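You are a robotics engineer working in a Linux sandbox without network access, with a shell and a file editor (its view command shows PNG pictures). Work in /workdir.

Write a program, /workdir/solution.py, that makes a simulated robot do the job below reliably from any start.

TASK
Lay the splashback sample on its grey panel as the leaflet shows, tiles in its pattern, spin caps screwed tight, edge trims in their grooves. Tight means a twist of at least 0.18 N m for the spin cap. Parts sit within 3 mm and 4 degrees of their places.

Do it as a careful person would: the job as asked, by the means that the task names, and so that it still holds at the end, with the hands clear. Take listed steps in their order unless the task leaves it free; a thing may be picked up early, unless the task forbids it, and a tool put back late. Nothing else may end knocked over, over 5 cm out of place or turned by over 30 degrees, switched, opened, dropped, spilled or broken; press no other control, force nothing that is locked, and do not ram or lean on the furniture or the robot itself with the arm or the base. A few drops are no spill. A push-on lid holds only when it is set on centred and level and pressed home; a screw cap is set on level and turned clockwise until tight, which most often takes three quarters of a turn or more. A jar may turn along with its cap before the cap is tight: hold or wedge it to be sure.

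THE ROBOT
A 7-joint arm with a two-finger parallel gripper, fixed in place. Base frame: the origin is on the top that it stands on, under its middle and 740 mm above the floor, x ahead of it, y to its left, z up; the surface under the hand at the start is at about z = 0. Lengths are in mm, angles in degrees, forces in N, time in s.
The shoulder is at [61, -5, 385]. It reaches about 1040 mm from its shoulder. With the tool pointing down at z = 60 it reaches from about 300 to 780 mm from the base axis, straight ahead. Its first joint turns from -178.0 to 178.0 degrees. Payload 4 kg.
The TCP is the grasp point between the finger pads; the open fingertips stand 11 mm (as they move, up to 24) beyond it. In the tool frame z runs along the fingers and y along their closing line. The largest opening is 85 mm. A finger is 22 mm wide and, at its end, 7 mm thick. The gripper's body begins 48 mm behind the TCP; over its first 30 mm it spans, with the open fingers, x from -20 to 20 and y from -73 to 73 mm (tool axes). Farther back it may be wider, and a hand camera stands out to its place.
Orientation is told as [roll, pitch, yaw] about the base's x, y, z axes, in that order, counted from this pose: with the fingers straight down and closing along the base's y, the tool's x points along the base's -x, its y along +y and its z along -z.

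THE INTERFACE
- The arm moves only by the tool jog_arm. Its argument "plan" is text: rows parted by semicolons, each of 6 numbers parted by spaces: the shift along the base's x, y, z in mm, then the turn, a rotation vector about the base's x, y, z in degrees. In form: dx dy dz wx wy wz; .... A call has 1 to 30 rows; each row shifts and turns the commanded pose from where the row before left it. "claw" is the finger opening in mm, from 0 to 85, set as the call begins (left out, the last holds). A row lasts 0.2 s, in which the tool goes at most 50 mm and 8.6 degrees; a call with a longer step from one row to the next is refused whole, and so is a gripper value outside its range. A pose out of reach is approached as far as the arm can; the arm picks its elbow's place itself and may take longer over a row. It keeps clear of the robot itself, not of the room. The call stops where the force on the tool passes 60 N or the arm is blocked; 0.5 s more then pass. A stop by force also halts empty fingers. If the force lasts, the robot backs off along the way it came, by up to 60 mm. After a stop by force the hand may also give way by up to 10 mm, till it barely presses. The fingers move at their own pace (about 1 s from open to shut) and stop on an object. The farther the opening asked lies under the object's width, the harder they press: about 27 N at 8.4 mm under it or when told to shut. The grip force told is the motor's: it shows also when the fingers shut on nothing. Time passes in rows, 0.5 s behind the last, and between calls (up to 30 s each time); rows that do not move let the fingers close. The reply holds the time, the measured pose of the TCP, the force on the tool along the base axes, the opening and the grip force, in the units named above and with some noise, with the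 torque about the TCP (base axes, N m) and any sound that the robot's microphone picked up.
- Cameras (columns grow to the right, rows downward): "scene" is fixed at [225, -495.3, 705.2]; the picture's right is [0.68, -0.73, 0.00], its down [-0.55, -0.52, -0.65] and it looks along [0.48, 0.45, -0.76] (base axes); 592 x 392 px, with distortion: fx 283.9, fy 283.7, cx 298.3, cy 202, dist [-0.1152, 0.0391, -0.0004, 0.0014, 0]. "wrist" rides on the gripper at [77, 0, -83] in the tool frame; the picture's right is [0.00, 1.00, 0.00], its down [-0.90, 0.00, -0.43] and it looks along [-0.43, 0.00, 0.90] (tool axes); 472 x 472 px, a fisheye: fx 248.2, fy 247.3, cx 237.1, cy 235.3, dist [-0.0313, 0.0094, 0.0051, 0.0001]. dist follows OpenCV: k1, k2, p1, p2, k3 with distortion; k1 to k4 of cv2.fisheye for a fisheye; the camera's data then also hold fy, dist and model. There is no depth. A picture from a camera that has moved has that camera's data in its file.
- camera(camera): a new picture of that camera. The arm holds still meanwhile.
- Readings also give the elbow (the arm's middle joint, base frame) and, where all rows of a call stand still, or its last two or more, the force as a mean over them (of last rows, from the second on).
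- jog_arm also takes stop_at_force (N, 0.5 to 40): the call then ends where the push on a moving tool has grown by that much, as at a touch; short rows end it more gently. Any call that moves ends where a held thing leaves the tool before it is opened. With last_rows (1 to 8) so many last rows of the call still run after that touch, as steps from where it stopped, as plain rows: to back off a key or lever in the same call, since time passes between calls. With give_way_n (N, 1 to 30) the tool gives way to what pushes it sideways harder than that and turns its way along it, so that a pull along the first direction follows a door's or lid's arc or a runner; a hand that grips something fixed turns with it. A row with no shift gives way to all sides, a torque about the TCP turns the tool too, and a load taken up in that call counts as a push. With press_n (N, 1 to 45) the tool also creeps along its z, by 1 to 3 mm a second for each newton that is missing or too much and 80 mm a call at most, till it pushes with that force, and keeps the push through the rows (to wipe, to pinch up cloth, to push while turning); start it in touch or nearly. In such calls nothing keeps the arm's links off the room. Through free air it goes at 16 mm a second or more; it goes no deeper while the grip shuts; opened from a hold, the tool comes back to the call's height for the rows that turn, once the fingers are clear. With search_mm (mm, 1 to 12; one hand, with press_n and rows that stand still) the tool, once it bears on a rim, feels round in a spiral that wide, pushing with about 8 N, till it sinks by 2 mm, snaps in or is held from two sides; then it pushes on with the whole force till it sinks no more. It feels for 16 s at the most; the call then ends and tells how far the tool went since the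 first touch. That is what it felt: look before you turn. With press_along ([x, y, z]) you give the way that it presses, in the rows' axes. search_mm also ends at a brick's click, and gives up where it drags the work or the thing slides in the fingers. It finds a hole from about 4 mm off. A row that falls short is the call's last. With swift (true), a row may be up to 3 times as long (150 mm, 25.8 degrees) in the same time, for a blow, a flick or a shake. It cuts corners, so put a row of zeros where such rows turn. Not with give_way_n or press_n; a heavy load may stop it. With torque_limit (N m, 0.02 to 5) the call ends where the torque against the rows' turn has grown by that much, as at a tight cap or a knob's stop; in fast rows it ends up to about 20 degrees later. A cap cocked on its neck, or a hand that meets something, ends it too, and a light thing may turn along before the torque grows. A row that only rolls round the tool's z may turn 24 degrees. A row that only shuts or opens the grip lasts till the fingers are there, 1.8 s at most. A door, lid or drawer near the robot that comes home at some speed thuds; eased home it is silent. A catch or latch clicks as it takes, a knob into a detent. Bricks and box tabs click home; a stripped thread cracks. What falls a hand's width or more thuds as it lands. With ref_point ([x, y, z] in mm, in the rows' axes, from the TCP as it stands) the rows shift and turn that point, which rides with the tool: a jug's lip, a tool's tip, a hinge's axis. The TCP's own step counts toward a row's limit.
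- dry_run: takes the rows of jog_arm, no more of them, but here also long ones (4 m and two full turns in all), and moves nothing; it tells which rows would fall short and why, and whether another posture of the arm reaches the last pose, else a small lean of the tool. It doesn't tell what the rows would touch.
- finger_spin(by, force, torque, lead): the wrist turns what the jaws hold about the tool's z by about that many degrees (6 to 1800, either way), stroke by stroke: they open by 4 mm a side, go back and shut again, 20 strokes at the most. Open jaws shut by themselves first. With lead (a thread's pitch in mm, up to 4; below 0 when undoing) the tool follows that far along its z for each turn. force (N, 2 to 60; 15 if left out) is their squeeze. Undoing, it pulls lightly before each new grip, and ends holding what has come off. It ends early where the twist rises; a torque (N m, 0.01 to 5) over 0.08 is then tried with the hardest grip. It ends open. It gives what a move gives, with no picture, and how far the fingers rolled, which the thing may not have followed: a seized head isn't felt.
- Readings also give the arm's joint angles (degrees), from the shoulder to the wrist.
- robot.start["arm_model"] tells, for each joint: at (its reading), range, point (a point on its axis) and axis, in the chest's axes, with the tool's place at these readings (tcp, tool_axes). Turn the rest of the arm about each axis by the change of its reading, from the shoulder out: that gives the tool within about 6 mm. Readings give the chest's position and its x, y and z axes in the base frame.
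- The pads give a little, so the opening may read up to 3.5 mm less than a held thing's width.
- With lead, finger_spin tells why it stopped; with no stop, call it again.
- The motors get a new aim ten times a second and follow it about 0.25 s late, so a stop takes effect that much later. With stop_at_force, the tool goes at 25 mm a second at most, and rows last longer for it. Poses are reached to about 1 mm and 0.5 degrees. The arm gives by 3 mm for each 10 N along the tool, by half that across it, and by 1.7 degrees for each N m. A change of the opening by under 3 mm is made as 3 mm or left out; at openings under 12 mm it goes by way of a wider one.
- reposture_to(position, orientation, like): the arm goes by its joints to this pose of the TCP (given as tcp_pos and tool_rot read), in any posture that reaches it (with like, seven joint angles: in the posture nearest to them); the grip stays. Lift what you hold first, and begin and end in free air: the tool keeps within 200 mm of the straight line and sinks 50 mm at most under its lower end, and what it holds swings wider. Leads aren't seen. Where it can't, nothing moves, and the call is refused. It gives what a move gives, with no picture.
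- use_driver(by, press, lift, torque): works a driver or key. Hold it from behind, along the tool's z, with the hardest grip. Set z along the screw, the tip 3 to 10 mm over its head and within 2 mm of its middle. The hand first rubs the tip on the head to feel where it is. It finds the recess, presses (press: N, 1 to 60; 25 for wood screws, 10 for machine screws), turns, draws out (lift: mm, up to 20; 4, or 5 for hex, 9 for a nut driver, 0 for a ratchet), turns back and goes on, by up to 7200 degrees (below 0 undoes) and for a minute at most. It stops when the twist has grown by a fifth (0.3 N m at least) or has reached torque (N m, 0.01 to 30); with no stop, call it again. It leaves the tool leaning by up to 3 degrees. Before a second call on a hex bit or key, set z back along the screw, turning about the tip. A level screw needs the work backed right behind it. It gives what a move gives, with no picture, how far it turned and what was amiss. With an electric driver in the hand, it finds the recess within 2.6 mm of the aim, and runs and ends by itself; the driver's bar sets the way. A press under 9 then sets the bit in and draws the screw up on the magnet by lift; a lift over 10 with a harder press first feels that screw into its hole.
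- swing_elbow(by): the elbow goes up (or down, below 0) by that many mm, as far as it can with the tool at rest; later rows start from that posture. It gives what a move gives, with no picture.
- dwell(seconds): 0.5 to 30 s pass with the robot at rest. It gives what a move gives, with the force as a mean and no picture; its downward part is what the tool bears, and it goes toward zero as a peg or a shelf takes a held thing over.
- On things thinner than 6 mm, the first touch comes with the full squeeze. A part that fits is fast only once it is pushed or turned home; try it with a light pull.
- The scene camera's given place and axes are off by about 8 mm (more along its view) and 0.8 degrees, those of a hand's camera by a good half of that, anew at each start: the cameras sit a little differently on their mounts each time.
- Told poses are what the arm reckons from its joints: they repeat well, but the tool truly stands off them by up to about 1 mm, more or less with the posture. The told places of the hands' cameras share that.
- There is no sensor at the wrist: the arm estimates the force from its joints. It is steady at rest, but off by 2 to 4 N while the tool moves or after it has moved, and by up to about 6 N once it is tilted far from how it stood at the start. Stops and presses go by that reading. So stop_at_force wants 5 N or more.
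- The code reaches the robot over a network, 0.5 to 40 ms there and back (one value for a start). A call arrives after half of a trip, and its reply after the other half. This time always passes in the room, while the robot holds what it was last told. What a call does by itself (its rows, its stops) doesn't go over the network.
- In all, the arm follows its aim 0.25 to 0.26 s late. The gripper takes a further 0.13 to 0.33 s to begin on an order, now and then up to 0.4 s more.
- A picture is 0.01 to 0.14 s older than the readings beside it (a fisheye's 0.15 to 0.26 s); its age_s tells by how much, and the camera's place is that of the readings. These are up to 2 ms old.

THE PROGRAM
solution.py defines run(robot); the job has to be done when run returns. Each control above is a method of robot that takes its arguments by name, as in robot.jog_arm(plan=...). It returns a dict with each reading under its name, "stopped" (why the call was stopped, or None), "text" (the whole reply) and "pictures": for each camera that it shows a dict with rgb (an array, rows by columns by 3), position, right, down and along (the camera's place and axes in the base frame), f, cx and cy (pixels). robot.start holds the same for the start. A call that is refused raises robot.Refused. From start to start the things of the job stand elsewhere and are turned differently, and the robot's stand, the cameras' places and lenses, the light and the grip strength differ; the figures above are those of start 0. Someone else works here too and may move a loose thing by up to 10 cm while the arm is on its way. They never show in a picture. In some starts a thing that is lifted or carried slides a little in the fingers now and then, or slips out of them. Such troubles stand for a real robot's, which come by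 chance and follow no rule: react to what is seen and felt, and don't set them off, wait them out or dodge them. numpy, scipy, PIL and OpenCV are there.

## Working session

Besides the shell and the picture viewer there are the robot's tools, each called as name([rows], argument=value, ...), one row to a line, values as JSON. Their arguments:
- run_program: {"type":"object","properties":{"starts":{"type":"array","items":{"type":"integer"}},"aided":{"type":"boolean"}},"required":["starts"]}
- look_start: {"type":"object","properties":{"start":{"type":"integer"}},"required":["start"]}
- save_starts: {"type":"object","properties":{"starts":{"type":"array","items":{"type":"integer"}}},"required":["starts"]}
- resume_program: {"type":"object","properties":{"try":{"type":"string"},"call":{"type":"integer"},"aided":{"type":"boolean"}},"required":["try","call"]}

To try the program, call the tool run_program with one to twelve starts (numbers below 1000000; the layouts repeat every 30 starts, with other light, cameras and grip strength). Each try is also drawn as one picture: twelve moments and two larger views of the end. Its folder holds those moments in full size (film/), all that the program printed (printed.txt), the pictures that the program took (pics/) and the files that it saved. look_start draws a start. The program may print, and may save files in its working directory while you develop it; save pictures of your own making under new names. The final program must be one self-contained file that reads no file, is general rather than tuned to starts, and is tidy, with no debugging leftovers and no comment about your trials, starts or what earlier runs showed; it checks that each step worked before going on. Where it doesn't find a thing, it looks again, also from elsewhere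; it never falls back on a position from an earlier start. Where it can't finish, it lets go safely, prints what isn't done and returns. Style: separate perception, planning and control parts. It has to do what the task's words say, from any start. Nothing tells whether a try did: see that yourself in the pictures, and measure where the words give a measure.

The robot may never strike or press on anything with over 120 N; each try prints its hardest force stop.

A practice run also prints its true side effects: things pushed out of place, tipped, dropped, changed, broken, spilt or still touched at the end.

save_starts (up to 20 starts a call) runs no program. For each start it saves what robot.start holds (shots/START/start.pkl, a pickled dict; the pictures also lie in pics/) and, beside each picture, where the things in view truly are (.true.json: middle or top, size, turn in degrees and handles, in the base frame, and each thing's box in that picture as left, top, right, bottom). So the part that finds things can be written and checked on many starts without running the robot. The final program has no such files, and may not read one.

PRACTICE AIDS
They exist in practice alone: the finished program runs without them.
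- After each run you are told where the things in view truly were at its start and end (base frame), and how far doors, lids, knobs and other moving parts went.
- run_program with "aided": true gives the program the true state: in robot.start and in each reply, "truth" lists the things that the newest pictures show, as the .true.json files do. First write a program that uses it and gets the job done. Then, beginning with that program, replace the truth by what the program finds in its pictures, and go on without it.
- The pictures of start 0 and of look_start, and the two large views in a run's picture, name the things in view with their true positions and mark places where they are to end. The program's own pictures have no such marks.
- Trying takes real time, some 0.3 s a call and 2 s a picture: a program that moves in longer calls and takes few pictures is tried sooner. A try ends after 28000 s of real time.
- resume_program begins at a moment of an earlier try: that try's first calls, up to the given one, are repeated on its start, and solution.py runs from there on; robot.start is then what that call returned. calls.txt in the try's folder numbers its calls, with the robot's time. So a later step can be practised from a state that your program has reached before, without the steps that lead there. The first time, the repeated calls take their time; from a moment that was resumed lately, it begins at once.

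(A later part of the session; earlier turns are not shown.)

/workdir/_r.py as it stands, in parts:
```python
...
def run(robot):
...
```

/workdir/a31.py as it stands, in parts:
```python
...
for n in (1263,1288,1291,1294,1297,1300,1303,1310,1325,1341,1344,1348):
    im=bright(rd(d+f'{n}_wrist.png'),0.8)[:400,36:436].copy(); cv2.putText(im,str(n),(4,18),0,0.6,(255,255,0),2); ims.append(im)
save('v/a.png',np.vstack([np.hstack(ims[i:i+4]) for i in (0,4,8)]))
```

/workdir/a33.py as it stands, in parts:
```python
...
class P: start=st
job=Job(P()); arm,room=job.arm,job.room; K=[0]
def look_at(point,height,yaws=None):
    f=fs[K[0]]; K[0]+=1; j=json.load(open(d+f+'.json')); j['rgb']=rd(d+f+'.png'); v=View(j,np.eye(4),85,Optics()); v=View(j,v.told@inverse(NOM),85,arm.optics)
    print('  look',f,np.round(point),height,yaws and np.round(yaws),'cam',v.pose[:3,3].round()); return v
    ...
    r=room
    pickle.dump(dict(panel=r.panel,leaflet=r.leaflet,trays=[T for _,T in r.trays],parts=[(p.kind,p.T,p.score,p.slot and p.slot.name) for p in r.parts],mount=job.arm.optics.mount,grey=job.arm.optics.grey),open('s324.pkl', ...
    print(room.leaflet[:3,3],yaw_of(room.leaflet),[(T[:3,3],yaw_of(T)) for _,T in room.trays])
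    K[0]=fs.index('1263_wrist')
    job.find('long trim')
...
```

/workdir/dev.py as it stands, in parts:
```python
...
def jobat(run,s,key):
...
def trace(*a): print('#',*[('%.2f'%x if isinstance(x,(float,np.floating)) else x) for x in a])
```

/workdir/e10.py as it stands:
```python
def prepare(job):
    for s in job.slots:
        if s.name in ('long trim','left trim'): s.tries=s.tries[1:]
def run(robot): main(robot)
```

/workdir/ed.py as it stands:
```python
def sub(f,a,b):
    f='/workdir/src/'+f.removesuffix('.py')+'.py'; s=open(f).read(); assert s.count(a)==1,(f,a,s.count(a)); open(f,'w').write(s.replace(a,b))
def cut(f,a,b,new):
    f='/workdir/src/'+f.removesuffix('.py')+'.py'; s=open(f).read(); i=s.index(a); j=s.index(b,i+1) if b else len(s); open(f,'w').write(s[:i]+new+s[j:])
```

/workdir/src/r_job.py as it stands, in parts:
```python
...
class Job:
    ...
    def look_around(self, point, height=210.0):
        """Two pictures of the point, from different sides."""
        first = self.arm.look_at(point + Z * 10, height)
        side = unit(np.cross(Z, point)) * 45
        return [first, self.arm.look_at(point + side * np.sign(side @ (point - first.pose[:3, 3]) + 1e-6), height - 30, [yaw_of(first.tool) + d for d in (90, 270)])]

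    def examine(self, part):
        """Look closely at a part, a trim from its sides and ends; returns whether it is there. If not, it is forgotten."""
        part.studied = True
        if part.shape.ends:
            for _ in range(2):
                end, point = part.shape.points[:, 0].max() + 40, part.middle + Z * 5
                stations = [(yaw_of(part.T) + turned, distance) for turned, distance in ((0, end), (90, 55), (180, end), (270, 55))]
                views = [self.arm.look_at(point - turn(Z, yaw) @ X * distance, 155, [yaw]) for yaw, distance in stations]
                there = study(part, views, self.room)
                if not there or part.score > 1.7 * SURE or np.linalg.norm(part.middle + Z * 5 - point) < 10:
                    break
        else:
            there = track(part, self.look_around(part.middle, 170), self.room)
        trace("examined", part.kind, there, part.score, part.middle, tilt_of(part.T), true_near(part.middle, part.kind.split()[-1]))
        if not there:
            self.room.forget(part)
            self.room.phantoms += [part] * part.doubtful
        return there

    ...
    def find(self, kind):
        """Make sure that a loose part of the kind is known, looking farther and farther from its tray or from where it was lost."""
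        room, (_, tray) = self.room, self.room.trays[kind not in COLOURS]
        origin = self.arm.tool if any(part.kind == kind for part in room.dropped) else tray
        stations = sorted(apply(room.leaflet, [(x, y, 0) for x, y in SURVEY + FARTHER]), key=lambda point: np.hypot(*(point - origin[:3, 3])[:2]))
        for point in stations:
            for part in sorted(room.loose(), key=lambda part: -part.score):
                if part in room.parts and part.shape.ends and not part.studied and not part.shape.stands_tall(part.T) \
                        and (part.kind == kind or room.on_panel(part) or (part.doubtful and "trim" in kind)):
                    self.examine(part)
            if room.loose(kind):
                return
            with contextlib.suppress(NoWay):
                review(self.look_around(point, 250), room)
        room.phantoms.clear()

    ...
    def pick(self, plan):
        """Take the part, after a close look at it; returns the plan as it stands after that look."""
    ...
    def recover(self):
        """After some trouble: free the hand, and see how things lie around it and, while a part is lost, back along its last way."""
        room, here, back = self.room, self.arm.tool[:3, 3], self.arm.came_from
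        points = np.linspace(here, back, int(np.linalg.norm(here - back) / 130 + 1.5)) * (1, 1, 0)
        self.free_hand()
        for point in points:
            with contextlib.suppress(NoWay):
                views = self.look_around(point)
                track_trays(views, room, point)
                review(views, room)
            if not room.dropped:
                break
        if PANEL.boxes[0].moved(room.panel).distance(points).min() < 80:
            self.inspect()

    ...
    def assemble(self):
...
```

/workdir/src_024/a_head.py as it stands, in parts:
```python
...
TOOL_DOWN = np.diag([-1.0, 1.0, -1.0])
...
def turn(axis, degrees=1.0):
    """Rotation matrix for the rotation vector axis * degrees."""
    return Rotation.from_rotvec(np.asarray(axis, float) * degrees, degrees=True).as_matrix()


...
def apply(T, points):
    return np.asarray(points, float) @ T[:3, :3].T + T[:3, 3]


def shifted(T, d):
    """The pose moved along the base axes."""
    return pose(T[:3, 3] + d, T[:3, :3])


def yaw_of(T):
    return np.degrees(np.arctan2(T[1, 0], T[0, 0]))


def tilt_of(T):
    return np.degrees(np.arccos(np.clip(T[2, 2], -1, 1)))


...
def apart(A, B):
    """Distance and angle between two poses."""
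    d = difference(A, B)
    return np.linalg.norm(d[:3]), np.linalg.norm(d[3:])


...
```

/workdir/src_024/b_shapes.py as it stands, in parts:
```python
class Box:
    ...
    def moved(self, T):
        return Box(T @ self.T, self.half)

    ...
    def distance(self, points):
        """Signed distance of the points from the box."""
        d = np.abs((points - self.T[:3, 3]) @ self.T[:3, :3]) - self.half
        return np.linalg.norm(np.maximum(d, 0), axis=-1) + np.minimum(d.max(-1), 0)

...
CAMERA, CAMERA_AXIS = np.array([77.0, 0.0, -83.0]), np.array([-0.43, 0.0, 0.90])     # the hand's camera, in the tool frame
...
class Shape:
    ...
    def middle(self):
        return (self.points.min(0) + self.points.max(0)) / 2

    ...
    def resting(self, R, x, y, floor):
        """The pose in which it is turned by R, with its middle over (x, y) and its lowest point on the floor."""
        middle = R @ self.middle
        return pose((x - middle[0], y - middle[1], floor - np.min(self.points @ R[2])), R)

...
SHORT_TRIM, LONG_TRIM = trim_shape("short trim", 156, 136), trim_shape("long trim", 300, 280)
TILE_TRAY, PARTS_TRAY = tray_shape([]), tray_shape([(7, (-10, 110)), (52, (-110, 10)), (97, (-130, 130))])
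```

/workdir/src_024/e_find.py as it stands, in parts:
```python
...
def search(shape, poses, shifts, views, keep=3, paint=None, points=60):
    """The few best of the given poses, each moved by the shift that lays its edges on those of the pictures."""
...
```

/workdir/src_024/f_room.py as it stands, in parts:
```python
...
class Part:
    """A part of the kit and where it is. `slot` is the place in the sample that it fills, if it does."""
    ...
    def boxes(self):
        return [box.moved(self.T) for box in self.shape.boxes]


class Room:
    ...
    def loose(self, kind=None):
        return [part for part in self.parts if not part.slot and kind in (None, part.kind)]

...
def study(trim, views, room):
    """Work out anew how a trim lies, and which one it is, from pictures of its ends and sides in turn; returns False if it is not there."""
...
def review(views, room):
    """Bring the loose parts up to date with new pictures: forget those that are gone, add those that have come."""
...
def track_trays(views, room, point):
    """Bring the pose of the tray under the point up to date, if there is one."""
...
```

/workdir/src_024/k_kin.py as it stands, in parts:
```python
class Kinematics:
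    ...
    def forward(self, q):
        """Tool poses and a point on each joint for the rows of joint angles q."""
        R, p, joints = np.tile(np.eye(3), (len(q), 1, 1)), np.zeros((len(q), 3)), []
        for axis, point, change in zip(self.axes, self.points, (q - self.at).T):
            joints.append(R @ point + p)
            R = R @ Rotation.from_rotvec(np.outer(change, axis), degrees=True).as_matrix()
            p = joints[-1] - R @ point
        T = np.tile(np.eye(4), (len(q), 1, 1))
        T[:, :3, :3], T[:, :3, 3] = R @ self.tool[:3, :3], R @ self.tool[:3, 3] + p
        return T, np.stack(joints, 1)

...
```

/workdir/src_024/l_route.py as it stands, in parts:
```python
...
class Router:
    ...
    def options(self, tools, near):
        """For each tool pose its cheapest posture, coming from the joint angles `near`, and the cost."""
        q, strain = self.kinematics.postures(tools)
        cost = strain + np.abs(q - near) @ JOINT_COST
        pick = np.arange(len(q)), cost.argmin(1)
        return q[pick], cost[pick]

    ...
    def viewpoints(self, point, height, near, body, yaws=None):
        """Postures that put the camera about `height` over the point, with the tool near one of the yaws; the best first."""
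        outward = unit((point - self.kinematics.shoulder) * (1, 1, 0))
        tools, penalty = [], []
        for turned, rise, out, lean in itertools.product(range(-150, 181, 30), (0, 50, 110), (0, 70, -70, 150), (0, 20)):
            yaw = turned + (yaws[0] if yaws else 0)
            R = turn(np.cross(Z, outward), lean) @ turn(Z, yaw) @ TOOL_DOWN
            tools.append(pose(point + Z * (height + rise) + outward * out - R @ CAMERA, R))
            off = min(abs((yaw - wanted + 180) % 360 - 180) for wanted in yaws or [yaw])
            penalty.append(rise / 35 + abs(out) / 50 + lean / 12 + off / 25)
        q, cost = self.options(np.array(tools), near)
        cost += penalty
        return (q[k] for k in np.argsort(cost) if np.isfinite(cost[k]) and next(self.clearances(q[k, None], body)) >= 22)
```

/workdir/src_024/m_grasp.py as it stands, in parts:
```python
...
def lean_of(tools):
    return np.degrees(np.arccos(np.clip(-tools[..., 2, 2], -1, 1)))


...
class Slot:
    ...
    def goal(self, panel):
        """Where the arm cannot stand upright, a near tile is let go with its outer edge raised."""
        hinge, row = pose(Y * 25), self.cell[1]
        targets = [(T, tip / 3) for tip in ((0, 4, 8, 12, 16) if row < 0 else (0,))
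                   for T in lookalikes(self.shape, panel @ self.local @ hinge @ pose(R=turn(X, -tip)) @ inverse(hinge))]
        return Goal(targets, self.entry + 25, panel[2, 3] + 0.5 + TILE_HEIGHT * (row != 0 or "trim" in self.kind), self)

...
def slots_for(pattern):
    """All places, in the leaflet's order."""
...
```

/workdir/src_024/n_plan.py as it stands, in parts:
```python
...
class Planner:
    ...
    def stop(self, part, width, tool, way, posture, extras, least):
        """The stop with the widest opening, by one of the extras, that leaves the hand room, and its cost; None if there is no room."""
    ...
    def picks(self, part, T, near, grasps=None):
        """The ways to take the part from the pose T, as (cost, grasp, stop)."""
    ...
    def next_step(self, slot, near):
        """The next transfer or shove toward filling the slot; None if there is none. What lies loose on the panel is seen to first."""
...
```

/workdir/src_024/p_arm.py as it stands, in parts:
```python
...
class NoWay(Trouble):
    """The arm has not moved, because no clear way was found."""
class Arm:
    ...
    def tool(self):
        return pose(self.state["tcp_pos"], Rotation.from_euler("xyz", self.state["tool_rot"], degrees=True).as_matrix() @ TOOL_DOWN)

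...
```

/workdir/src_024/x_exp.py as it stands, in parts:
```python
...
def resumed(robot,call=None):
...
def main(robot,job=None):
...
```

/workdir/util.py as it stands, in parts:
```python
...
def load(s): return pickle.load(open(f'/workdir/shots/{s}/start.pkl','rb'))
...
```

```bash
cd /workdir && cat > a34.py <<'EOF'
from a33 import *
S=pickle.load(open('s324.pkl','rb'))
room.panel,room.leaflet,room.unexplored=S['panel'],S['leaflet'],0.0; room.trays=list(zip((TILE_TRAY,PARTS_TRAY),S['trays']))
job.slots=slots_for({(-1, -1): 'green', (-1, 0): 'cream', (-1, 1): 'blue', (0, -1): 'cream', (0, 0): 'blue', (0, 1): 'green', (1, -1): 'blue', (1, 0): 'green', (1, 1): 'cream'})
arm.optics.mount,arm.optics.grey=S['mount'],S['grey']
for k,T,sc,sl in S['parts']:
    p=Part(k,T,sc); p.slot=next((x for x in job.slots if x.name==sl),None); room.parts.append(p)
arm.state=dict(arm.state); K[0]=fs.index('1263_wrist')
def la(point,height,yaws=None):
    if next(iter(arm.router.viewpoints(np.array(point,float),height,arm.joints,arm.body,yaws)),None) is None:
        print('  NO VIEWPOINT',np.round(point),height,yaws); raise NoWay('none')
    v=look_at(point,height,yaws); arm.came_from=arm.tool[:3,3]
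    arm.state.update({'tcp_pos':v.tool[:3,3],'tool_rot':Rotation.from_matrix(v.tool[:3,:3]@TOOL_DOWN).as_euler('xyz',degrees=True),'joint angles':arm.router.options(v.tool[None],arm.joints)[0][0]})
    if K[0]>fs.index('1263_wrist')+45: raise SystemExit
    return v
arm.look_at=la
def fh(): arm.came_from=arm.tool[:3,3]
job.free_hand=lambda:None
def mark(job,slot): print('====',slot.name,[(p.kind,p.middle.round(),round(yaw_of(p.T)),round(p.score,2),p.studied) for p in room.loose()])
builtins.mark=mark; P.Refused=KeyError
job.assemble()
EOF
time python3 a34.py 2>&1 | tail -n +14 | cut -c1-330
```

```text
  look 1291_wrist [ 718. -180.   22.] 155 [-51.] cam [ 723. -175.  185.]
  look 1294_wrist [ 606. -343.   22.] 155 [39.] cam [ 599. -340.  185.]
  look 1297_wrist [ 787. -265.   22.] 155 [129.] cam [ 784. -271.  185.]
# examined long trim False 0.62 [ 752.44 -222.32   16.68] 40.47 
  look 1300_wrist [ 630. -122.   10.] 250 None cam [ 624. -118.  269.]
  look 1303_wrist [ 621. -166.    0.] 220 [-60. 120.] cam [ 618. -172.  229.]
  look 1310_wrist [610.   8.  76.] 155 [-139.] cam [ 579. -105.  228.]
  look 1313_wrist [485. -28.  76.] 155 [-49.] cam [585. -51. 189.]
  look 1316_wrist [ 433. -147.   76.] 155 [41.] cam [330. 114. 247.]
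  look 1319_wrist [ 558. -111.   76.] 155 [131.] cam [421.   8. 248.]
# examined short trim False 0.74 [521.48 -69.81  71.38] 75.47 
  look 1322_wrist [ 872. -109.   20.] 155 [-150.] cam [376.  61. 248.]
  look 1325_wrist [ 742. -121.   20.] 155 [-60.] cam [630. -22. 188.]
  look 1329_wrist [ 668. -227.   20.] 155 [30.] cam [750.  41. 188.]
  look 1335_wrist [ 797. -216.   20.] 155 [120.] cam [684.   3. 229.]
# examined short trim True 0.67 [ 769.87 -155.62   26.5 ] 40.05 
  look 1338_wrist [ 792. -158.   10.] 250 None cam [681.  57. 189.]
  look 1341_wrist [ 784. -202.    0.] 220 [210. 390.] cam [ 809. -104.  184.]
  NO VIEWPOINT [ 938. -161.   24.] 155 [np.float64(-150.1301753069076)]
long trim: none
# TROUBLE none
==== long trim [('short trim', array([ 770., -156.,   27.]), -149, np.float64(0.67), np.True_), ('short trim', array([ 769., -168.,   15.]), -150, np.float64(0.59), False), ('long trim', array([ 773., -256.,   19.]), -150, np.float64(0.71), True)]
  look 1344_wrist [ 736. -138.   10.] 210.0 None cam [ 750. -118.  183.]
  look 1348_wrist [ 728. -183.    0.] 180.0 [180. 360.] cam [ 662. -224.  184.]
==== long trim [('short trim', array([ 770., -156.,   27.]), -149, np.float64(0.67), np.True_), ('short trim', array([ 769., -168.,   15.]), -150, np.float64(0.59), np.False_), ('long trim', array([ 776., -254.,   19.]), -151, np.float64(0.71), np.True_)]
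  look 1351_wrist [ 871. -108.   20.] 155 [-150.] cam [ 794. -221.  183.]
  look 1354_wrist [ 742. -120.   20.] 155 [-60.] cam [613. -38. 230.]
  look 1357_wrist [ 667. -227.   20.] 155 [30.] cam [540. 145. 230.]
  look 1360_wrist [ 797. -215.   20.] 155 [120.] cam [369. 262. 229.]
# examined short trim True 0.43 [ 767.09 -165.91   13.3 ] 75.47 
  NO VIEWPOINT [ 942. -160.   24.] 155 [np.float64(-150.56911359723722)]
long trim: none
# TROUBLE none
==== long trim [('short trim', array([ 770., -156.,   27.]), -149, np.float64(0.67), np.True_), ('short trim', array([ 767., -166.,   13.]), -150, np.float64(0.43), True), ('long trim', array([ 776., -254.,   19.]), -151, np.float64(0.71), True)]
  look 1363_wrist [417. 197.  10.] 210.0 None cam [444.  79. 229.]
  look 1367_wrist [398. 238.   0.] 180.0 [-49. 131.] cam [805. -86. 196.]
  look 1370_wrist [337. 116.  24.] 215 None cam [745. -96. 196.]
  look 1373_wrist [428.  10.  24.] 215 None cam [ 658. -203.  196.]
  look 1376_wrist [383.  63.  24.] 215 None cam [ 789. -201.  196.]
==== long trim [('short trim', array([ 769., -154.,   27.]), -150, np.float64(0.67), np.True_), ('short trim', array([ 767., -166.,   13.]), -150, np.float64(0.43), True), ('long trim', array([ 777., -255.,   19.]), -150, np.float64(0.71), np.True_)]
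  NO VIEWPOINT [ 941. -160.   24.] 155 [np.float64(-150.1041655582997)]
long trim: none
# TROUBLE none
==== long trim [('short trim', array([ 769., -154.,   27.]), -150, np.float64(0.67), np.True_), ('short trim', array([ 767., -166.,   13.]), -150, np.float64(0.43), True), ('long trim', array([ 777., -255.,   19.]), -150, np.float64(0.71), True)]
  look 1379_wrist [ 754. -129.   10.] 210.0 None cam [ 789. -163.  269.]
  look 1382_wrist [762. -84.   0.] 180.0 [ 30. 210.] cam [ 807. -117.  228.]
==== long trim [('short trim', array([ 769., -154.,   27.]), -150, np.float64(0.67), np.True_), ('short trim', array([ 767., -166.,   13.]), -150, np.float64(0.43), True), ('long trim', array([ 774., -253.,   19.]), -150, np.float64(0.71), np.True_)]
  NO VIEWPOINT [ 939. -159.   24.] 155 [np.float64(-150.36550867752257)]
long trim: none
# TROUBLE none
==== long trim [('short trim', array([ 769., -154.,   27.]), -150, np.float64(0.67), np.True_), ('short trim', array([ 767., -166.,   13.]), -150, np.float64(0.43), True), ('long trim', array([ 774., -253.,   19.]), -150, np.float64(0.71), True)]
  look 1385_wrist [ 734. -152.   10.] 210.0 None cam [ 634. -116.  269.]
  look 1388_wrist [ 725. -196.    0.] 180.0 [210. 390.] cam [ 626. -170.  229.]
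==== long trim [('short trim', array([ 769., -154.,   27.]), -150, np.float64(0.67), np.True_), ('short trim', array([ 767., -166.,   13.]), -150, np.float64(0.43), True), ('long trim', array([ 778., -253.,   19.]), -150, np.float64(0.71), np.True_)]
  NO VIEWPOINT [ 943. -158.   24.] 155 [np.float64(-150.04646865483448)]
long trim: none
# TROUBLE none
==== long trim [('short trim', array([ 769., -154.,   27.]), -150, np.float64(0.67), np.True_), ('short trim', array([ 767., -166.,   13.]), -150, np.float64(0.43), True), ('long trim', array([ 778., -253.,   19.]), -150, np.float64(0.71), True)]
  look 1395_wrist [ 553. -204.   10.] 210.0 None cam [ 560. -208.  229.]
  look 1398_wrist [ 569. -162.    0.] 180.0 [120. 300.] cam [ 566. -168.  189.]
==== long trim [('short trim', array([ 769., -154.,   27.]), -150, np.float64(0.67), np.True_), ('short trim', array([ 767., -166.,   13.]), -150, np.float64(0.43), True), ('long trim', array([ 778., -253.,   19.]), -150, np.float64(0.71), True)]
  NO VIEWPOINT [ 943. -158.   24.] 155 [np.float64(-150.04646865483448)]
long trim: none
# TROUBLE none
==== long trim [('short trim', array([ 769., -154.,   27.]), -150, np.float64(0.67), np.True_), ('short trim', array([ 767., -166.,   13.]), -150, np.float64(0.43), True), ('long trim', array([ 778., -253.,   19.]), -150, np.float64(0.71), True)]
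  look 1404_wrist [531. -95.  10.] 210.0 None cam [ 528. -101.  229.]
  look 1407_wrist [539. -51.   0.] 180.0 [ 30. 210.] cam [546. -54. 188.]
  look 1410_wrist [335. 117.  24.] 215 None cam [344. 121. 248.]
  look 1413_wrist [427.  11.  24.] 215 None cam [435.  11. 248.]
  look 1416_wrist [381.  64.  24.] 215 None cam [389.  67. 247.]
real	2m43.917s
user	2m32.856s
sys	0m3.922s
```

```bash
cd /workdir && cat src/m_grasp.py | sed -n 1,125p; cat a16.py | head -30
```

```text
Grasp = collections.namedtuple("Grasp", "H width cost exact")       # H is the tool's pose in the part's frame
Stop = collections.namedtuple("Stop", "tool way posture opening")   # `way` leads from the tool's pose to that of the posture
Transfer = collections.namedtuple("Transfer", "part grasp pick place goal target cost")
Shove = collections.namedtuple("Shove", "part stop way shift")      # the fingertips go along `way`, and then drag the part by `shift`
SLIGHT, STEEP = (0, -10, 10, -20, 20, -32, 32), (-44, 44, -52, 52, -60, 60)


def grasp_family(frames, width, spots, leans, exact=False):
    """Grasps that close along y of a frame and come from its z side, leaning about the closing line.

    A spot is (shift along x, depth of the pads' lowest corner under the frame, cost). Only the
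    exact grasps serve to fit a part into the sample; the others serve to turn it over.
    """
    for F, flip, lean, (shift, depth, cost) in itertools.product(frames, (0, 180), leans, spots):
        R = turn(Z, flip) @ turn(Y, lean) @ TOOL_DOWN
        reach = (depth - 11 * abs(R[2, 0])) / -R[2, 2]
        yield Grasp(F @ pose(X * shift + R[:, 2] * (reach - fingertip(width)), R), width, cost + abs(shift) / 20, exact)


def blindness(shape, H):
    """A cost for holding a part so that the camera sees it at a grazing angle, or sees neither of its ends."""
    eye, axis = apply(H, CAMERA), H[:3, :3] @ CAMERA_AXIS
    elevation = np.degrees(np.arcsin(unit(eye - shape.middle)[2]))
    end = np.array([np.sign(H[0, 0]) * shape.points[:, 0].max(), 0, shape.points[:, 2].max()])
    return max(0, 45 - elevation) / 8 + 2.0 * (unit(end - eye) @ axis < np.cos(np.radians(49)))


@functools.lru_cache(None)
def grasps_of(shape):
    on_side, over = pose(R=turn(Y, 90)), pose(R=turn(X, 180))
    if shape is POST:
        straight, diagonal = ([flat_pose(0, 0, 31, yaw + a) for a in (0, 90)] for yaw in (0, 45))
        lying, rolled, base = ([flat_pose(0, 0, z, yaw + roll) @ on_side for yaw in range(0, 360, 90) for roll in rolls]
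                               for z, rolls in ((27, [0]), (27, (-22, 22)), (2, [0])))
        families = [grasp_family(diagonal, 12.5, [(0, 12, 0)], SLIGHT + (-45, 45), True),
                    grasp_family(straight, 14, [(0, 12, 0.8)], SLIGHT + (-45, 45), True),
                    grasp_family(lying, 14, [(0, 6, 0), (-4, 5, 1), (4, 6, 1), (-9, 3.5, 2)], SLIGHT + STEEP),
                    grasp_family(rolled, 14, [(0, 2.5, 2), (-6, 1.5, 2.5)], SLIGHT + STEEP[:2]),
                    grasp_family(base, 26, [(0, 3, 2), (6, 3, 2.5), (-6, 3, 2.5)], SLIGHT + STEEP[:2])]
    elif shape is CAP:
        standing = [flat_pose(0, 0, 15, yaw) for yaw in range(0, 180, 15)]
        around = [pose(shape.middle, turn(Z, yaw) @ turn(Y, a)) for yaw in range(0, 180, 30) for a in range(0, 360, 15) if yaw == 0 or a % 90 == 45]
        families = [grasp_family(standing, 27.3, [(0, 8, 0), (0, 4, 0.5)], SLIGHT, True),
                    grasp_family(around, 27.3, [(0, 4, 0), (0, 1, 1)], [0])]
    elif shape is TILE:
        spots = [(shift, depth, cost) for shift in (0, -14, 14, -28, 28) for depth, cost in ((7.5, 0), (5.5, 0.3))]
        askew = [pose(shape.middle, turn(X, roll)) for roll in (-26, 26, 154, 206)]
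        rims = [flat_pose(0, 0, TILE_HEIGHT / 2, yaw) @ pose(Y * reach, turn(X, -90)) for yaw, reach in ((0, 25), (90, 50), (180, 25), (270, 50))]
        families = [grasp_family([pose(Z * TILE_HEIGHT)], 50, spots, SLIGHT, True),
                    grasp_family([pose(Z * TILE_HEIGHT)], 50, [(shift, 8, 0.5) for shift in (0, -20, 20, -36, 36)], STEEP + (-32, 32)),
                    grasp_family([over], 50, [(shift, 8, 0.5) for shift in (0, -20, 20, -36, 36)], STEEP + (-32, 32, -16, 16, 0)),
                    grasp_family(askew, 49.3, [(shift, 10, 2.5) for shift in (0, -28, 28)], (0, -20, 20, -40, 40)),
                    grasp_family(rims, TILE_HEIGHT, [(shift, 16, 2) for shift in (0, -18, 18)], (0, -20, 20, -40, 40))]
    else:
        shifts = (0, -15, 15, -30, 30, -45, 45)
        sides = [pose((0, 0, TRIM_HEIGHT / 2), turn(X, a)) for a in (90, -90)]
        families = [grasp_family([pose(Z * TRIM_HEIGHT)], 12, [(shift, 7, 0) for shift in shifts], SLIGHT, True),
                    grasp_family([pose(Z * TRIM_HEIGHT), pose(Z * TONGUE) @ over], 12, [(shift, 13, 0.5) for shift in shifts], (-20, 20, -32, 32, -44, 44)),
                    grasp_family(sides, TRIM_HEIGHT, [(shift, 4.5, 0) for shift in shifts], (0, -20, 20, -32, 32, -44, 44))]
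    grasps = []
    for grasp in itertools.chain(*families):
        points = apply(inverse(grasp.H), shape.points)
        gaps = [box.distance(points).min() for box in hand_boxes(grasp.width)]
        pinched = points[(np.abs(points[:, 0]) < 11) & (points[:, 2] < fingertip(grasp.width)), 1]
        if min(gaps) > -0.8 and min(gaps[-5:]) > 5 and min(pinched.max(initial=0), -pinched.min(initial=0)) > grasp.width / 2 - 1.5:
            grasps.append(grasp._replace(cost=grasp.cost + grasp.exact * blindness(shape, grasp.H)))
    return grasps


def lookalikes(shape, T):
    """The poses in which a part looks just as it does at T."""
    step = 90 if shape is POST else 15 if shape is CAP else 180
    return [T @ flat_pose(0, 0, 0, yaw) for yaw in range(0, 360, step)]


def lean_of(tools):
    return np.degrees(np.arccos(np.clip(-tools[..., 2, 2], -1, 1)))


class Goal:
    """Where a part may be set down: poses with their costs, and the height from which it comes down.

    The fingertips stay above `floor`, so the part may have to be let go a little above its target.
    A goal with no slot is just a place to put the part down, to be taken again with another grasp.
    """

    def __init__(self, targets, rise, floor=0.0, slot=None):
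        self.targets, self.costs = np.reshape([T for T, _ in targets], (-1, 4, 4)), np.array([cost for _, cost in targets])
        self.rise, self.floor, self.slot = rise, floor, slot

    def tools(self, targets, grasp):
        tools = targets @ grasp.H
        tips = Box.CORNERS * (11, grasp.width / 2 + 7.3, 0) + Z * fingertip(grasp.width)
        tools[..., 2, 3] = np.maximum(tools[..., 2, 3], self.floor - np.min(tools[..., 2, :3] @ tips.T, -1))
        return tools


class Slot:
    """A place in the sample, for a part of some kind; `local` is its pose on the panel.

    `entry` is the height above it at which the part first meets the sample. `cell` is a tile's column and row.
    """

    def __init__(self, name, kind, local, entry, cell=(0, 0)):
        self.name, self.kind, self.local, self.entry, self.cell = name, kind, local, entry, cell
        self.shape = KIT[kind][0]
        # A trim is sighted from beside its groove. A cap is in when it rests on its thread.
        self.aside = pose(unit(local[:3, 3] * (1, 1, 0)).round() * 9 * ("trim" in kind))
        self.slack = 22.0 if kind == "cap" else 1.2 if "trim" in kind else 2.7
        along = [(0, 0), (18, 0), (-18, 0.6), (18, -0.6), (-18, 0), (18, 1.2), (-18, -1.2)]
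        around = [(0.3 * cell[0], 0.3 * cell[1]), (0, 0), (0.8, 0), (-0.8, 0), (0, 0.8), (0, -0.8)]
        self.tries = along if "trim" in kind else around         # offsets in the place's axes

    def goal(self, panel):
        """Where the arm cannot stand upright, a near tile is let go with its outer edge raised."""
        hinge, row = pose(Y * 25), self.cell[1]
        targets = [(T, tip / 3) for tip in ((0, 4, 8, 12, 16) if row < 0 else (0,))
                   for T in lookalikes(self.shape, panel @ self.local @ hinge @ pose(R=turn(X, -tip)) @ inverse(hinge))]
        return Goal(targets, self.entry + 25, panel[2, 3] + 0.5 + TILE_HEIGHT * (row != 0 or "trim" in self.kind), self)

    def offset(self, T, panel):
        """How far a part at the pose T is off this place: shift and rotation vector in the place's axes."""
        local = inverse(panel @ self.local) @ T
from dev import *
def show(plan):
    if plan is None: return None
    if isinstance(plan,Shove): return 'shove',plan.stop.tool[:3,3],plan.stop.tool[:3,2],plan.stop.way,plan.stop.posture.round(),'way',plan.way,'shift',plan.shift
    return 'transfer %.1f'%plan.cost,'slot' if plan.goal.slot else 'park',plan.grasp.width,plan.pick.tool[:3,3],plan.pick.tool[:3,2],plan.pick.way,plan.pick.opening,'lean %.0f %.0f'%(lean_of(plan.pick.tool),lean_of(plan.place.tool))
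if __name__=='__main__':
  for s,key in ((196,'near left tile'),(183,'near right post')):
    job=jobat('021',s,key); r=job.room; P=job.planner; near=np.array([60,40,0,120,0,20,0.])
    slot=next(x for x in job.slots if x.name==key)
    for k in range(4):
        t0=time.time(); plan=P.next_step(slot,near); print(s,show(plan),round(time.time()-t0),'s')
        if plan is None: break
        q=plan.stop.posture if isinstance(plan,Shove) else plan.pick.posture
        print('  route',P.router.route(near,q,hand_points(0 if isinstance(plan,Shove) else 85,11.0)) is not None)
        if not isinstance(plan,Shove): break
        plan.part.T=shifted(plan.part.T,(plan.way+plan.shift)*(1,1,0))
    del job
```

```bash
cd /workdir && cat > /tmp/e.py <<'EOF'
from ed import *
sub('l_route', "for turned, rise, out, lean in itertools.product(range(-150, 181, 30), (0, 50, 110), (0, 70, -70, 150), (0, 20)):",
 "offsets = {0: 0, 70: 1.4, -70: 1.4, 150: 3, -150: 15, -240: 30}     # outward, with their costs; the last two are for points out of reach\n        for turned, rise, out, lean in itertools.product(range(-150, 181, 30), (0, 50, 110), offsets, (0, 20)):")
sub('l_route', "abs(out) / 50", "offsets[out]")
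EOF
PYTHONPATH=.:$PYTHONPATH python3 /tmp/e.py; cat > a35.py <<'EOF'
from a33 import *
S=pickle.load(open('s324.pkl','rb'))
room.panel,room.leaflet,room.unexplored=S['panel'],S['leaflet'],0.0; room.trays=list(zip((TILE_TRAY,PARTS_TRAY),S['trays']))
job.slots=slots_for({(-1, -1): 'green', (-1, 0): 'cream', (-1, 1): 'blue', (0, -1): 'cream', (0, 0): 'blue', (0, 1): 'green', (1, -1): 'blue', (1, 0): 'green', (1, 1): 'cream'})
arm.optics.mount,arm.optics.grey=S['mount'],S['grey']
for k,T,sc,sl in S['parts']:
    if sl: p=Part(k,T,sc); p.slot=next((x for x in job.slots if x.name==sl),None); room.parts.append(p)
def V(*ns):
    out=[]
    for n in ns: K[0]=fs.index(f'{n}_wrist'); out.append(look_at(np.zeros(3),0))
    return out
if __name__=='__main__':
    views=V(1300,1303); print([ (T[:3,3],yaw_of(T)) for _,T in room.trays]); track_trays(views,room,np.array([630,-122,0.])); print([ (T[:3,3],yaw_of(T)) for _,T in room.trays])
    review(views,room)
    for p in room.loose(): print(p.kind,p.middle,yaw_of(p.T),tilt_of(p.T),p.score)
    room.parts=[p for p in room.parts if p.slot]
    tray=room.trays[1][1]
    L=Part('long trim',LONG_TRIM.resting(turn(Z,30),773,-253,0),1); L.T=shifted(L.T,Z*(22.5-L.middle[2])); room.parts.append(L)
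    A=Part('short trim',SHORT_TRIM.resting(turn(Z,30),765,-147,0),1); A.T=shifted(A.T,Z*(22.5-A.middle[2])); room.parts.append(A)
    B=Part('short trim',SHORT_TRIM.resting(turn(Z,30)@turn(X,90),770,-168,9),1); room.parts.append(B)
    for p in (L,A,B):
        print(p.kind,p.middle,'picks',len(job.planner.picks(p,p.T,arm.joints)))
    for name in ('long trim','left trim'):
        slot=next(s for s in job.slots if s.name==name); t=time.time(); plan=job.planner.next_step(slot,arm.joints)
        if isinstance(plan,Shove): print(name,'shove',plan.part.kind,plan.part.middle,plan.stop.tool[:3,3],lean_of(plan.stop.tool),plan.way,plan.shift)
        elif plan: print(name,plan.part.kind,plan.cost,bool(plan.goal.slot),plan.pick.tool[:3,3],lean_of(plan.pick.tool),plan.grasp.H[:3,3],plan.target[:3,3],tilt_of(plan.target))
        print(time.time()-t)
    for pt in ([940,-160,24],[1000,-100,24]):
        q=next(arm.router.viewpoints(np.array(pt,float),155,arm.joints,arm.body,[-150])); T=arm.router.kinematics.forward(q[None])[0][0]; print(apply(T,CAMERA),lean_of(T),yaw_of(T))
EOF
time python3 a35.py
```

```text
295 295 [('1257', 1189), ('1263', 1195), ('1266', 1198), ('1270', 1201), ('1273', 1204), ('1276', 1207), ('1279', 1210), ('1282', 1213), ('1285', 1216), ('1288', 1219), ('1291', 1222), ('1294', 1225), ('1297', 1228), ('1300', 1231), ('1303', 1234), ('1310', 1240), ('1313', 1243), ('1316', 1246), ('1319', 1249), ('1322', 1252), ('1325', 1255), ('1329', 1259), ('1335', 1265), ('1338', 1268), ('1341', 1271), ('1344', 1274)]
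  look 1300_wrist [0. 0. 0.] 0 None cam [ 624. -118.  269.]
  look 1303_wrist [0. 0. 0.] 0 None cam [ 618. -172.  229.]
[(array([197.92, 333.38,   0.  ]), np.float64(-45.142580546350466)), (array([ 690.71, -147.83,    0.  ]), np.float64(-50.61324984009273))]
[(array([197.92, 333.38,   0.  ]), np.float64(-45.142580546350466)), (array([ 718.38, -166.54,    0.  ]), np.float64(-59.83881120833667))]
short trim [ 768.46 -167.04   19.1 ] -149.37703461359246 83.02186430846467 0.4225190284441419
short trim [ 763.35 -146.87   27.5 ] -149.93418763374171 1.4787793334710982e-06 0.49454935832020264
long trim [ 773.  -253.    22.5] picks 77
short trim [ 765.  -147.    22.5] picks 54
short trim [ 770. -168.   15.] picks 0
long trim long trim 5.98539949191512 True [ 766.69 -256.64   55.02] 20.00000000000001 [-7.29  0.   45.02] [447.57 119.38  19.  ] 0.0
0.45649170875549316
left trim short trim 5.021412790409101 True [ 752.01 -154.5    52.75] 0.0 [-15.     0.    42.75] [276.55 184.38  19.  ] 0.0
0.7785065174102783
[ 792.41 -132.86  179.01] 0.0 30.000462117478556
[850.8  -83.78 179.  ] 0.0 -0.0008385802159344892
real	0m28.516s
user	0m26.785s
sys	0m0.804s
```

```bash
cd /workdir && cat > a36.py <<'EOF'
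from dev import *
for s in sys.argv[2:]:
    job=jobat(sys.argv[1],s,None); room=job.room; pics=[]; out=[]
    for l in open(f'runs/{sys.argv[1]}_start{s}/trace.txt'):
        w=l.split()
        if w[:1]==['pic']: pics.append(int(w[1]))
        if w[:2]==['#','examined'] and w[3]=='trim':
            import re
            p=np.array(re.search(r'\[(.*?)\]',l).group(1).split(),float); old=list(room.trays); t=time.time()
            if any(sh.boxes[0].moved(T).distance(p)<30 for sh,T in old):
                track_trays([job.view(i) for i in pics[-4:]],room,p)
                out.append('%.1f/%.1f(%.0fs)'%(*max(apart(a[1],b[1]) for a,b in zip(old,room.trays)),time.time()-t)); room.trays=old
    print(s,*out,flush=True); del job
EOF
(python3 a36.py 023 241 242 244 245 246 252 263 264 267 268 269 > a36a.out &  python3 a36.py 022 210 213 218 219 223 226 228 229 230 231 234 236 > a36b.out; wait); cat a36a.out a36b.out
```

```text
241 1.3/0.2(0s) 0.3/0.1(0s) 0.5/0.4(0s) 1.3/0.2(0s) 1.1/0.2(0s) 0.5/0.2(0s)
242 1.2/0.0(0s) 1.2/0.1(0s) 0.6/0.0(0s)
244 1.5/0.2(0s) 1.0/0.1(0s) 1.2/0.0(0s)
245 0.6/0.0(0s) 1.1/0.2(0s) 0.2/0.0(0s)
246 7.5/0.0(7s) 6.6/0.1(7s) 6.7/0.1(7s) 6.5/0.1(7s)
252 0.4/0.2(0s) 1.2/0.0(0s) 1.7/0.1(0s)
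263 1.1/0.3(0s) 0.5/0.1(0s) 0.8/0.0(0s)
264 1.2/0.0(0s) 1.0/0.1(0s) 2.3/0.0(7s) 1.1/0.2(0s) 1.1/0.1(0s) 1.4/0.0(0s)
267 1.1/0.1(0s) 1.2/0.1(0s) 1.9/0.1(0s)
268 0.4/0.1(0s) 0.3/0.1(0s) 0.4/0.0(0s)
269 0.8/0.0(7s) 0.2/0.3(0s) 0.4/0.1(0s)
210 0.3/0.0(0s) 0.2/0.0(0s) 0.6/0.0(0s)
213 0.6/0.1(0s) 0.5/0.3(0s) 1.1/0.2(0s)
218 1.7/0.2(0s) 1.5/0.1(0s) 1.4/0.1(0s)
219 0.5/0.1(0s) 0.7/0.0(0s) 0.4/0.0(0s) 0.9/0.0(0s) 0.6/0.0(0s) 0.5/0.1(0s) 0.9/0.0(0s) 0.8/0.0(0s) 0.7/0.0(0s)
223 1.1/0.1(0s) 1.2/0.0(0s) 0.8/0.1(0s)
226 0.9/0.0(0s) 1.4/0.1(0s) 1.0/0.0(0s)
228 0.5/0.3(0s) 0.8/0.0(0s) 0.6/0.2(0s)
229 1.6/0.1(0s) 1.3/0.0(0s) 0.1/0.4(0s)
230 0.2/0.0(0s) 0.4/0.0(0s)
231 0.5/0.0(0s) 1.2/0.0(0s) 1.2/0.1(0s) 1.1/0.0(0s) 1.1/0.0(0s)
234 1.2/0.2(0s) 0.3/0.0(0s) 0.2/0.0(0s) 0.3/0.0(0s) 0.2/0.0(0s) 0.4/0.1(0s)
236 0.3/0.1(0s) 1.0/0.0(0s) 0.6/0.0(0s)
```

```bash
cd /workdir && cat > /tmp/e.py <<'EOF'
from ed import *
sub('r_job', '''    def examine(self, part):''', '''    def review_around(self, point, height=210.0):
        """Bring the tray and the parts round the point up to date."""
        views = self.look_around(point, height)
        track_trays(views, self.room, point)
        review(views, self.room)

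    def examine(self, part):''')
sub('r_job', '''                there = study(part, views, self.room)
''', '''                track_trays(views, self.room, part.middle)
                there = study(part, views, self.room)
''')
sub('r_job', "review(self.look_around(point, 250), room)", "self.review_around(point, 250)")
sub('r_job', '''                views = self.look_around(point)
                track_trays(views, room, point)
                review(views, room)
''', '''                self.review_around(point)
''')
EOF
PYTHONPATH=.:$PYTHONPATH python3 /tmp/e.py; sed -n 1186,1196p runs/024_start324/calls.txt
python3 - <<'EOF'
import pickle,base64,zlib,subprocess
import numpy as np
S=pickle.load(open('/workdir/s324.pkl','rb')); st=pickle.load(open('/workdir/shots/24/start.pkl','rb'))
S['start']={k:st[k] for k in('arm_model','chest position')}; S['call']=1191; S['aim']=np.eye(4)
open('/workdir/_r.py','w').write('SNAP=pickle.loads(zlib.decompress(base64.b64decode(%r)))\n'%base64.b64encode(zlib.compress(pickle.dumps(S)))+'def run(robot):\n    main(robot,resumed(robot,1191))\n')
subprocess.run(['/workdir/mk.sh','_r.py'])
EOF
cat src/x_exp.py | grep -n "def resumed"
```

```text
1186 2117.6 s jog_arm
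1187 2118.6 s jog_arm
1188 2119.6 s dwell
1189 2119.7 s camera
1190 2120.9 s jog_arm
1191 2122.2 s jog_arm
1192 2125.4 s reposture_to
1193 2128.5 s reposture_to
1194 2129.5 s dwell
1195 2129.6 s camera
1196 2135.1 s reposture_to
43:def resumed(robot,call=None):
```

resume_program(try="024_start324", call=1191)

```text
start 324: the program ran to its end; ended at 4990 s after 1010 calls; force stops 0; side effects: none; picture: runs/025_start324/film.png
truly, at the start (base frame, mm): cement backer panel middle [383.0, 64.0, 12.0], turned -49.0 degrees; green splashback tile middle [17.0, 255.0, 12.0], turned -140.0 degrees; cream splashback tile middle [-8.0, 361.0, 5.0], turned -141.0 degrees; blue splashback tile middle [177.0, 194.0, 14.0], turned 45.0 degrees; cream splashback tile middle [183.0, 333.0, 14.0], turned -129.0 degrees; blue splashback tile middle [257.0, 274.0, 14.0], turned 45.0 degrees; green splashback tile middle [139.0, 391.0, 14.0], turned 45.0 degrees; blue splashback tile middle [337.0, 353.0, 14.0], turned 45.0 degrees; green splashback tile middle [245.0, 516.0, 14.0], turned 47.0 degrees; cream splashback tile middle [278.0, 412.0, 14.0], turned 45.0 degrees; spacer post middle [572.0, -193.0, 31.0], turned -51.0 degrees; spacer post middle [634.0, -142.0, 31.0], turned -51.0 degrees; spacer post middle [635.0, -207.0, 31.0], turned 80.0 degrees; spacer post middle [724.0, -36.0, 31.0], turned 173.0 degrees; short edge trim middle [733.0, -120.0, 23.0], turned 39.0 degrees; long edge trim middle [753.0, -223.0, 23.0], turned 39.0 degrees
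truly, at the end (base frame, mm): cement backer panel middle [383.0, 64.0, 12.0], turned -49.0 degrees; green splashback tile middle [273.0, 107.0, 29.0], turned -49.0 degrees; cream splashback tile middle [343.0, 28.0, 29.0], turned 131.0 degrees; blue splashback tile middle [410.0, -50.0, 29.0], turned -49.0 degrees; cream splashback tile middle [491.0, 20.0, 29.0], turned 131.0 degrees; blue splashback tile middle [356.0, 177.0, 29.0], turned -49.0 degrees; green splashback tile middle [423.0, 99.0, 29.0], turned -49.0 degrees; blue splashback tile middle [382.0, 64.0, 29.0], turned -49.0 degrees; green splashback tile middle [451.0, -15.0, 29.0], turned -49.0 degrees; cream splashback tile middle [315.0, 143.0, 29.0], turned -50.0 degrees; spacer post middle [437.0, 42.0, 40.0], turned -49.0 degrees; spacer post middle [328.0, 86.0, 40.0], turned 41.0 degrees; spacer post middle [369.0, 120.0, 40.0], turned 130.0 degrees; spacer post middle [396.0, 7.0, 40.0], turned 131.0 degrees; short edge trim middle [487.0, -58.0, 32.0], turned 41.0 degrees; short edge trim middle [277.0, 184.0, 32.0], turned -139.0 degrees
long trim: the part slipped out of the fingers
long trim: no long trim was found that can be taken
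long trim: the arm was stopped on its way
long trim: the arm was stopped on its way
long trim: there is no clear way
long trim: the fingers did not shut on the long trim
long trim: there is no clear way
long trim: there is no clear way
left trim: the arm was stopped on its way
left trim: there is no clear way
right trim: the arm was stopped on its way
right trim: the arm was stopped on its way
right trim: the arm was stopped on its way
The sample is laid.
```

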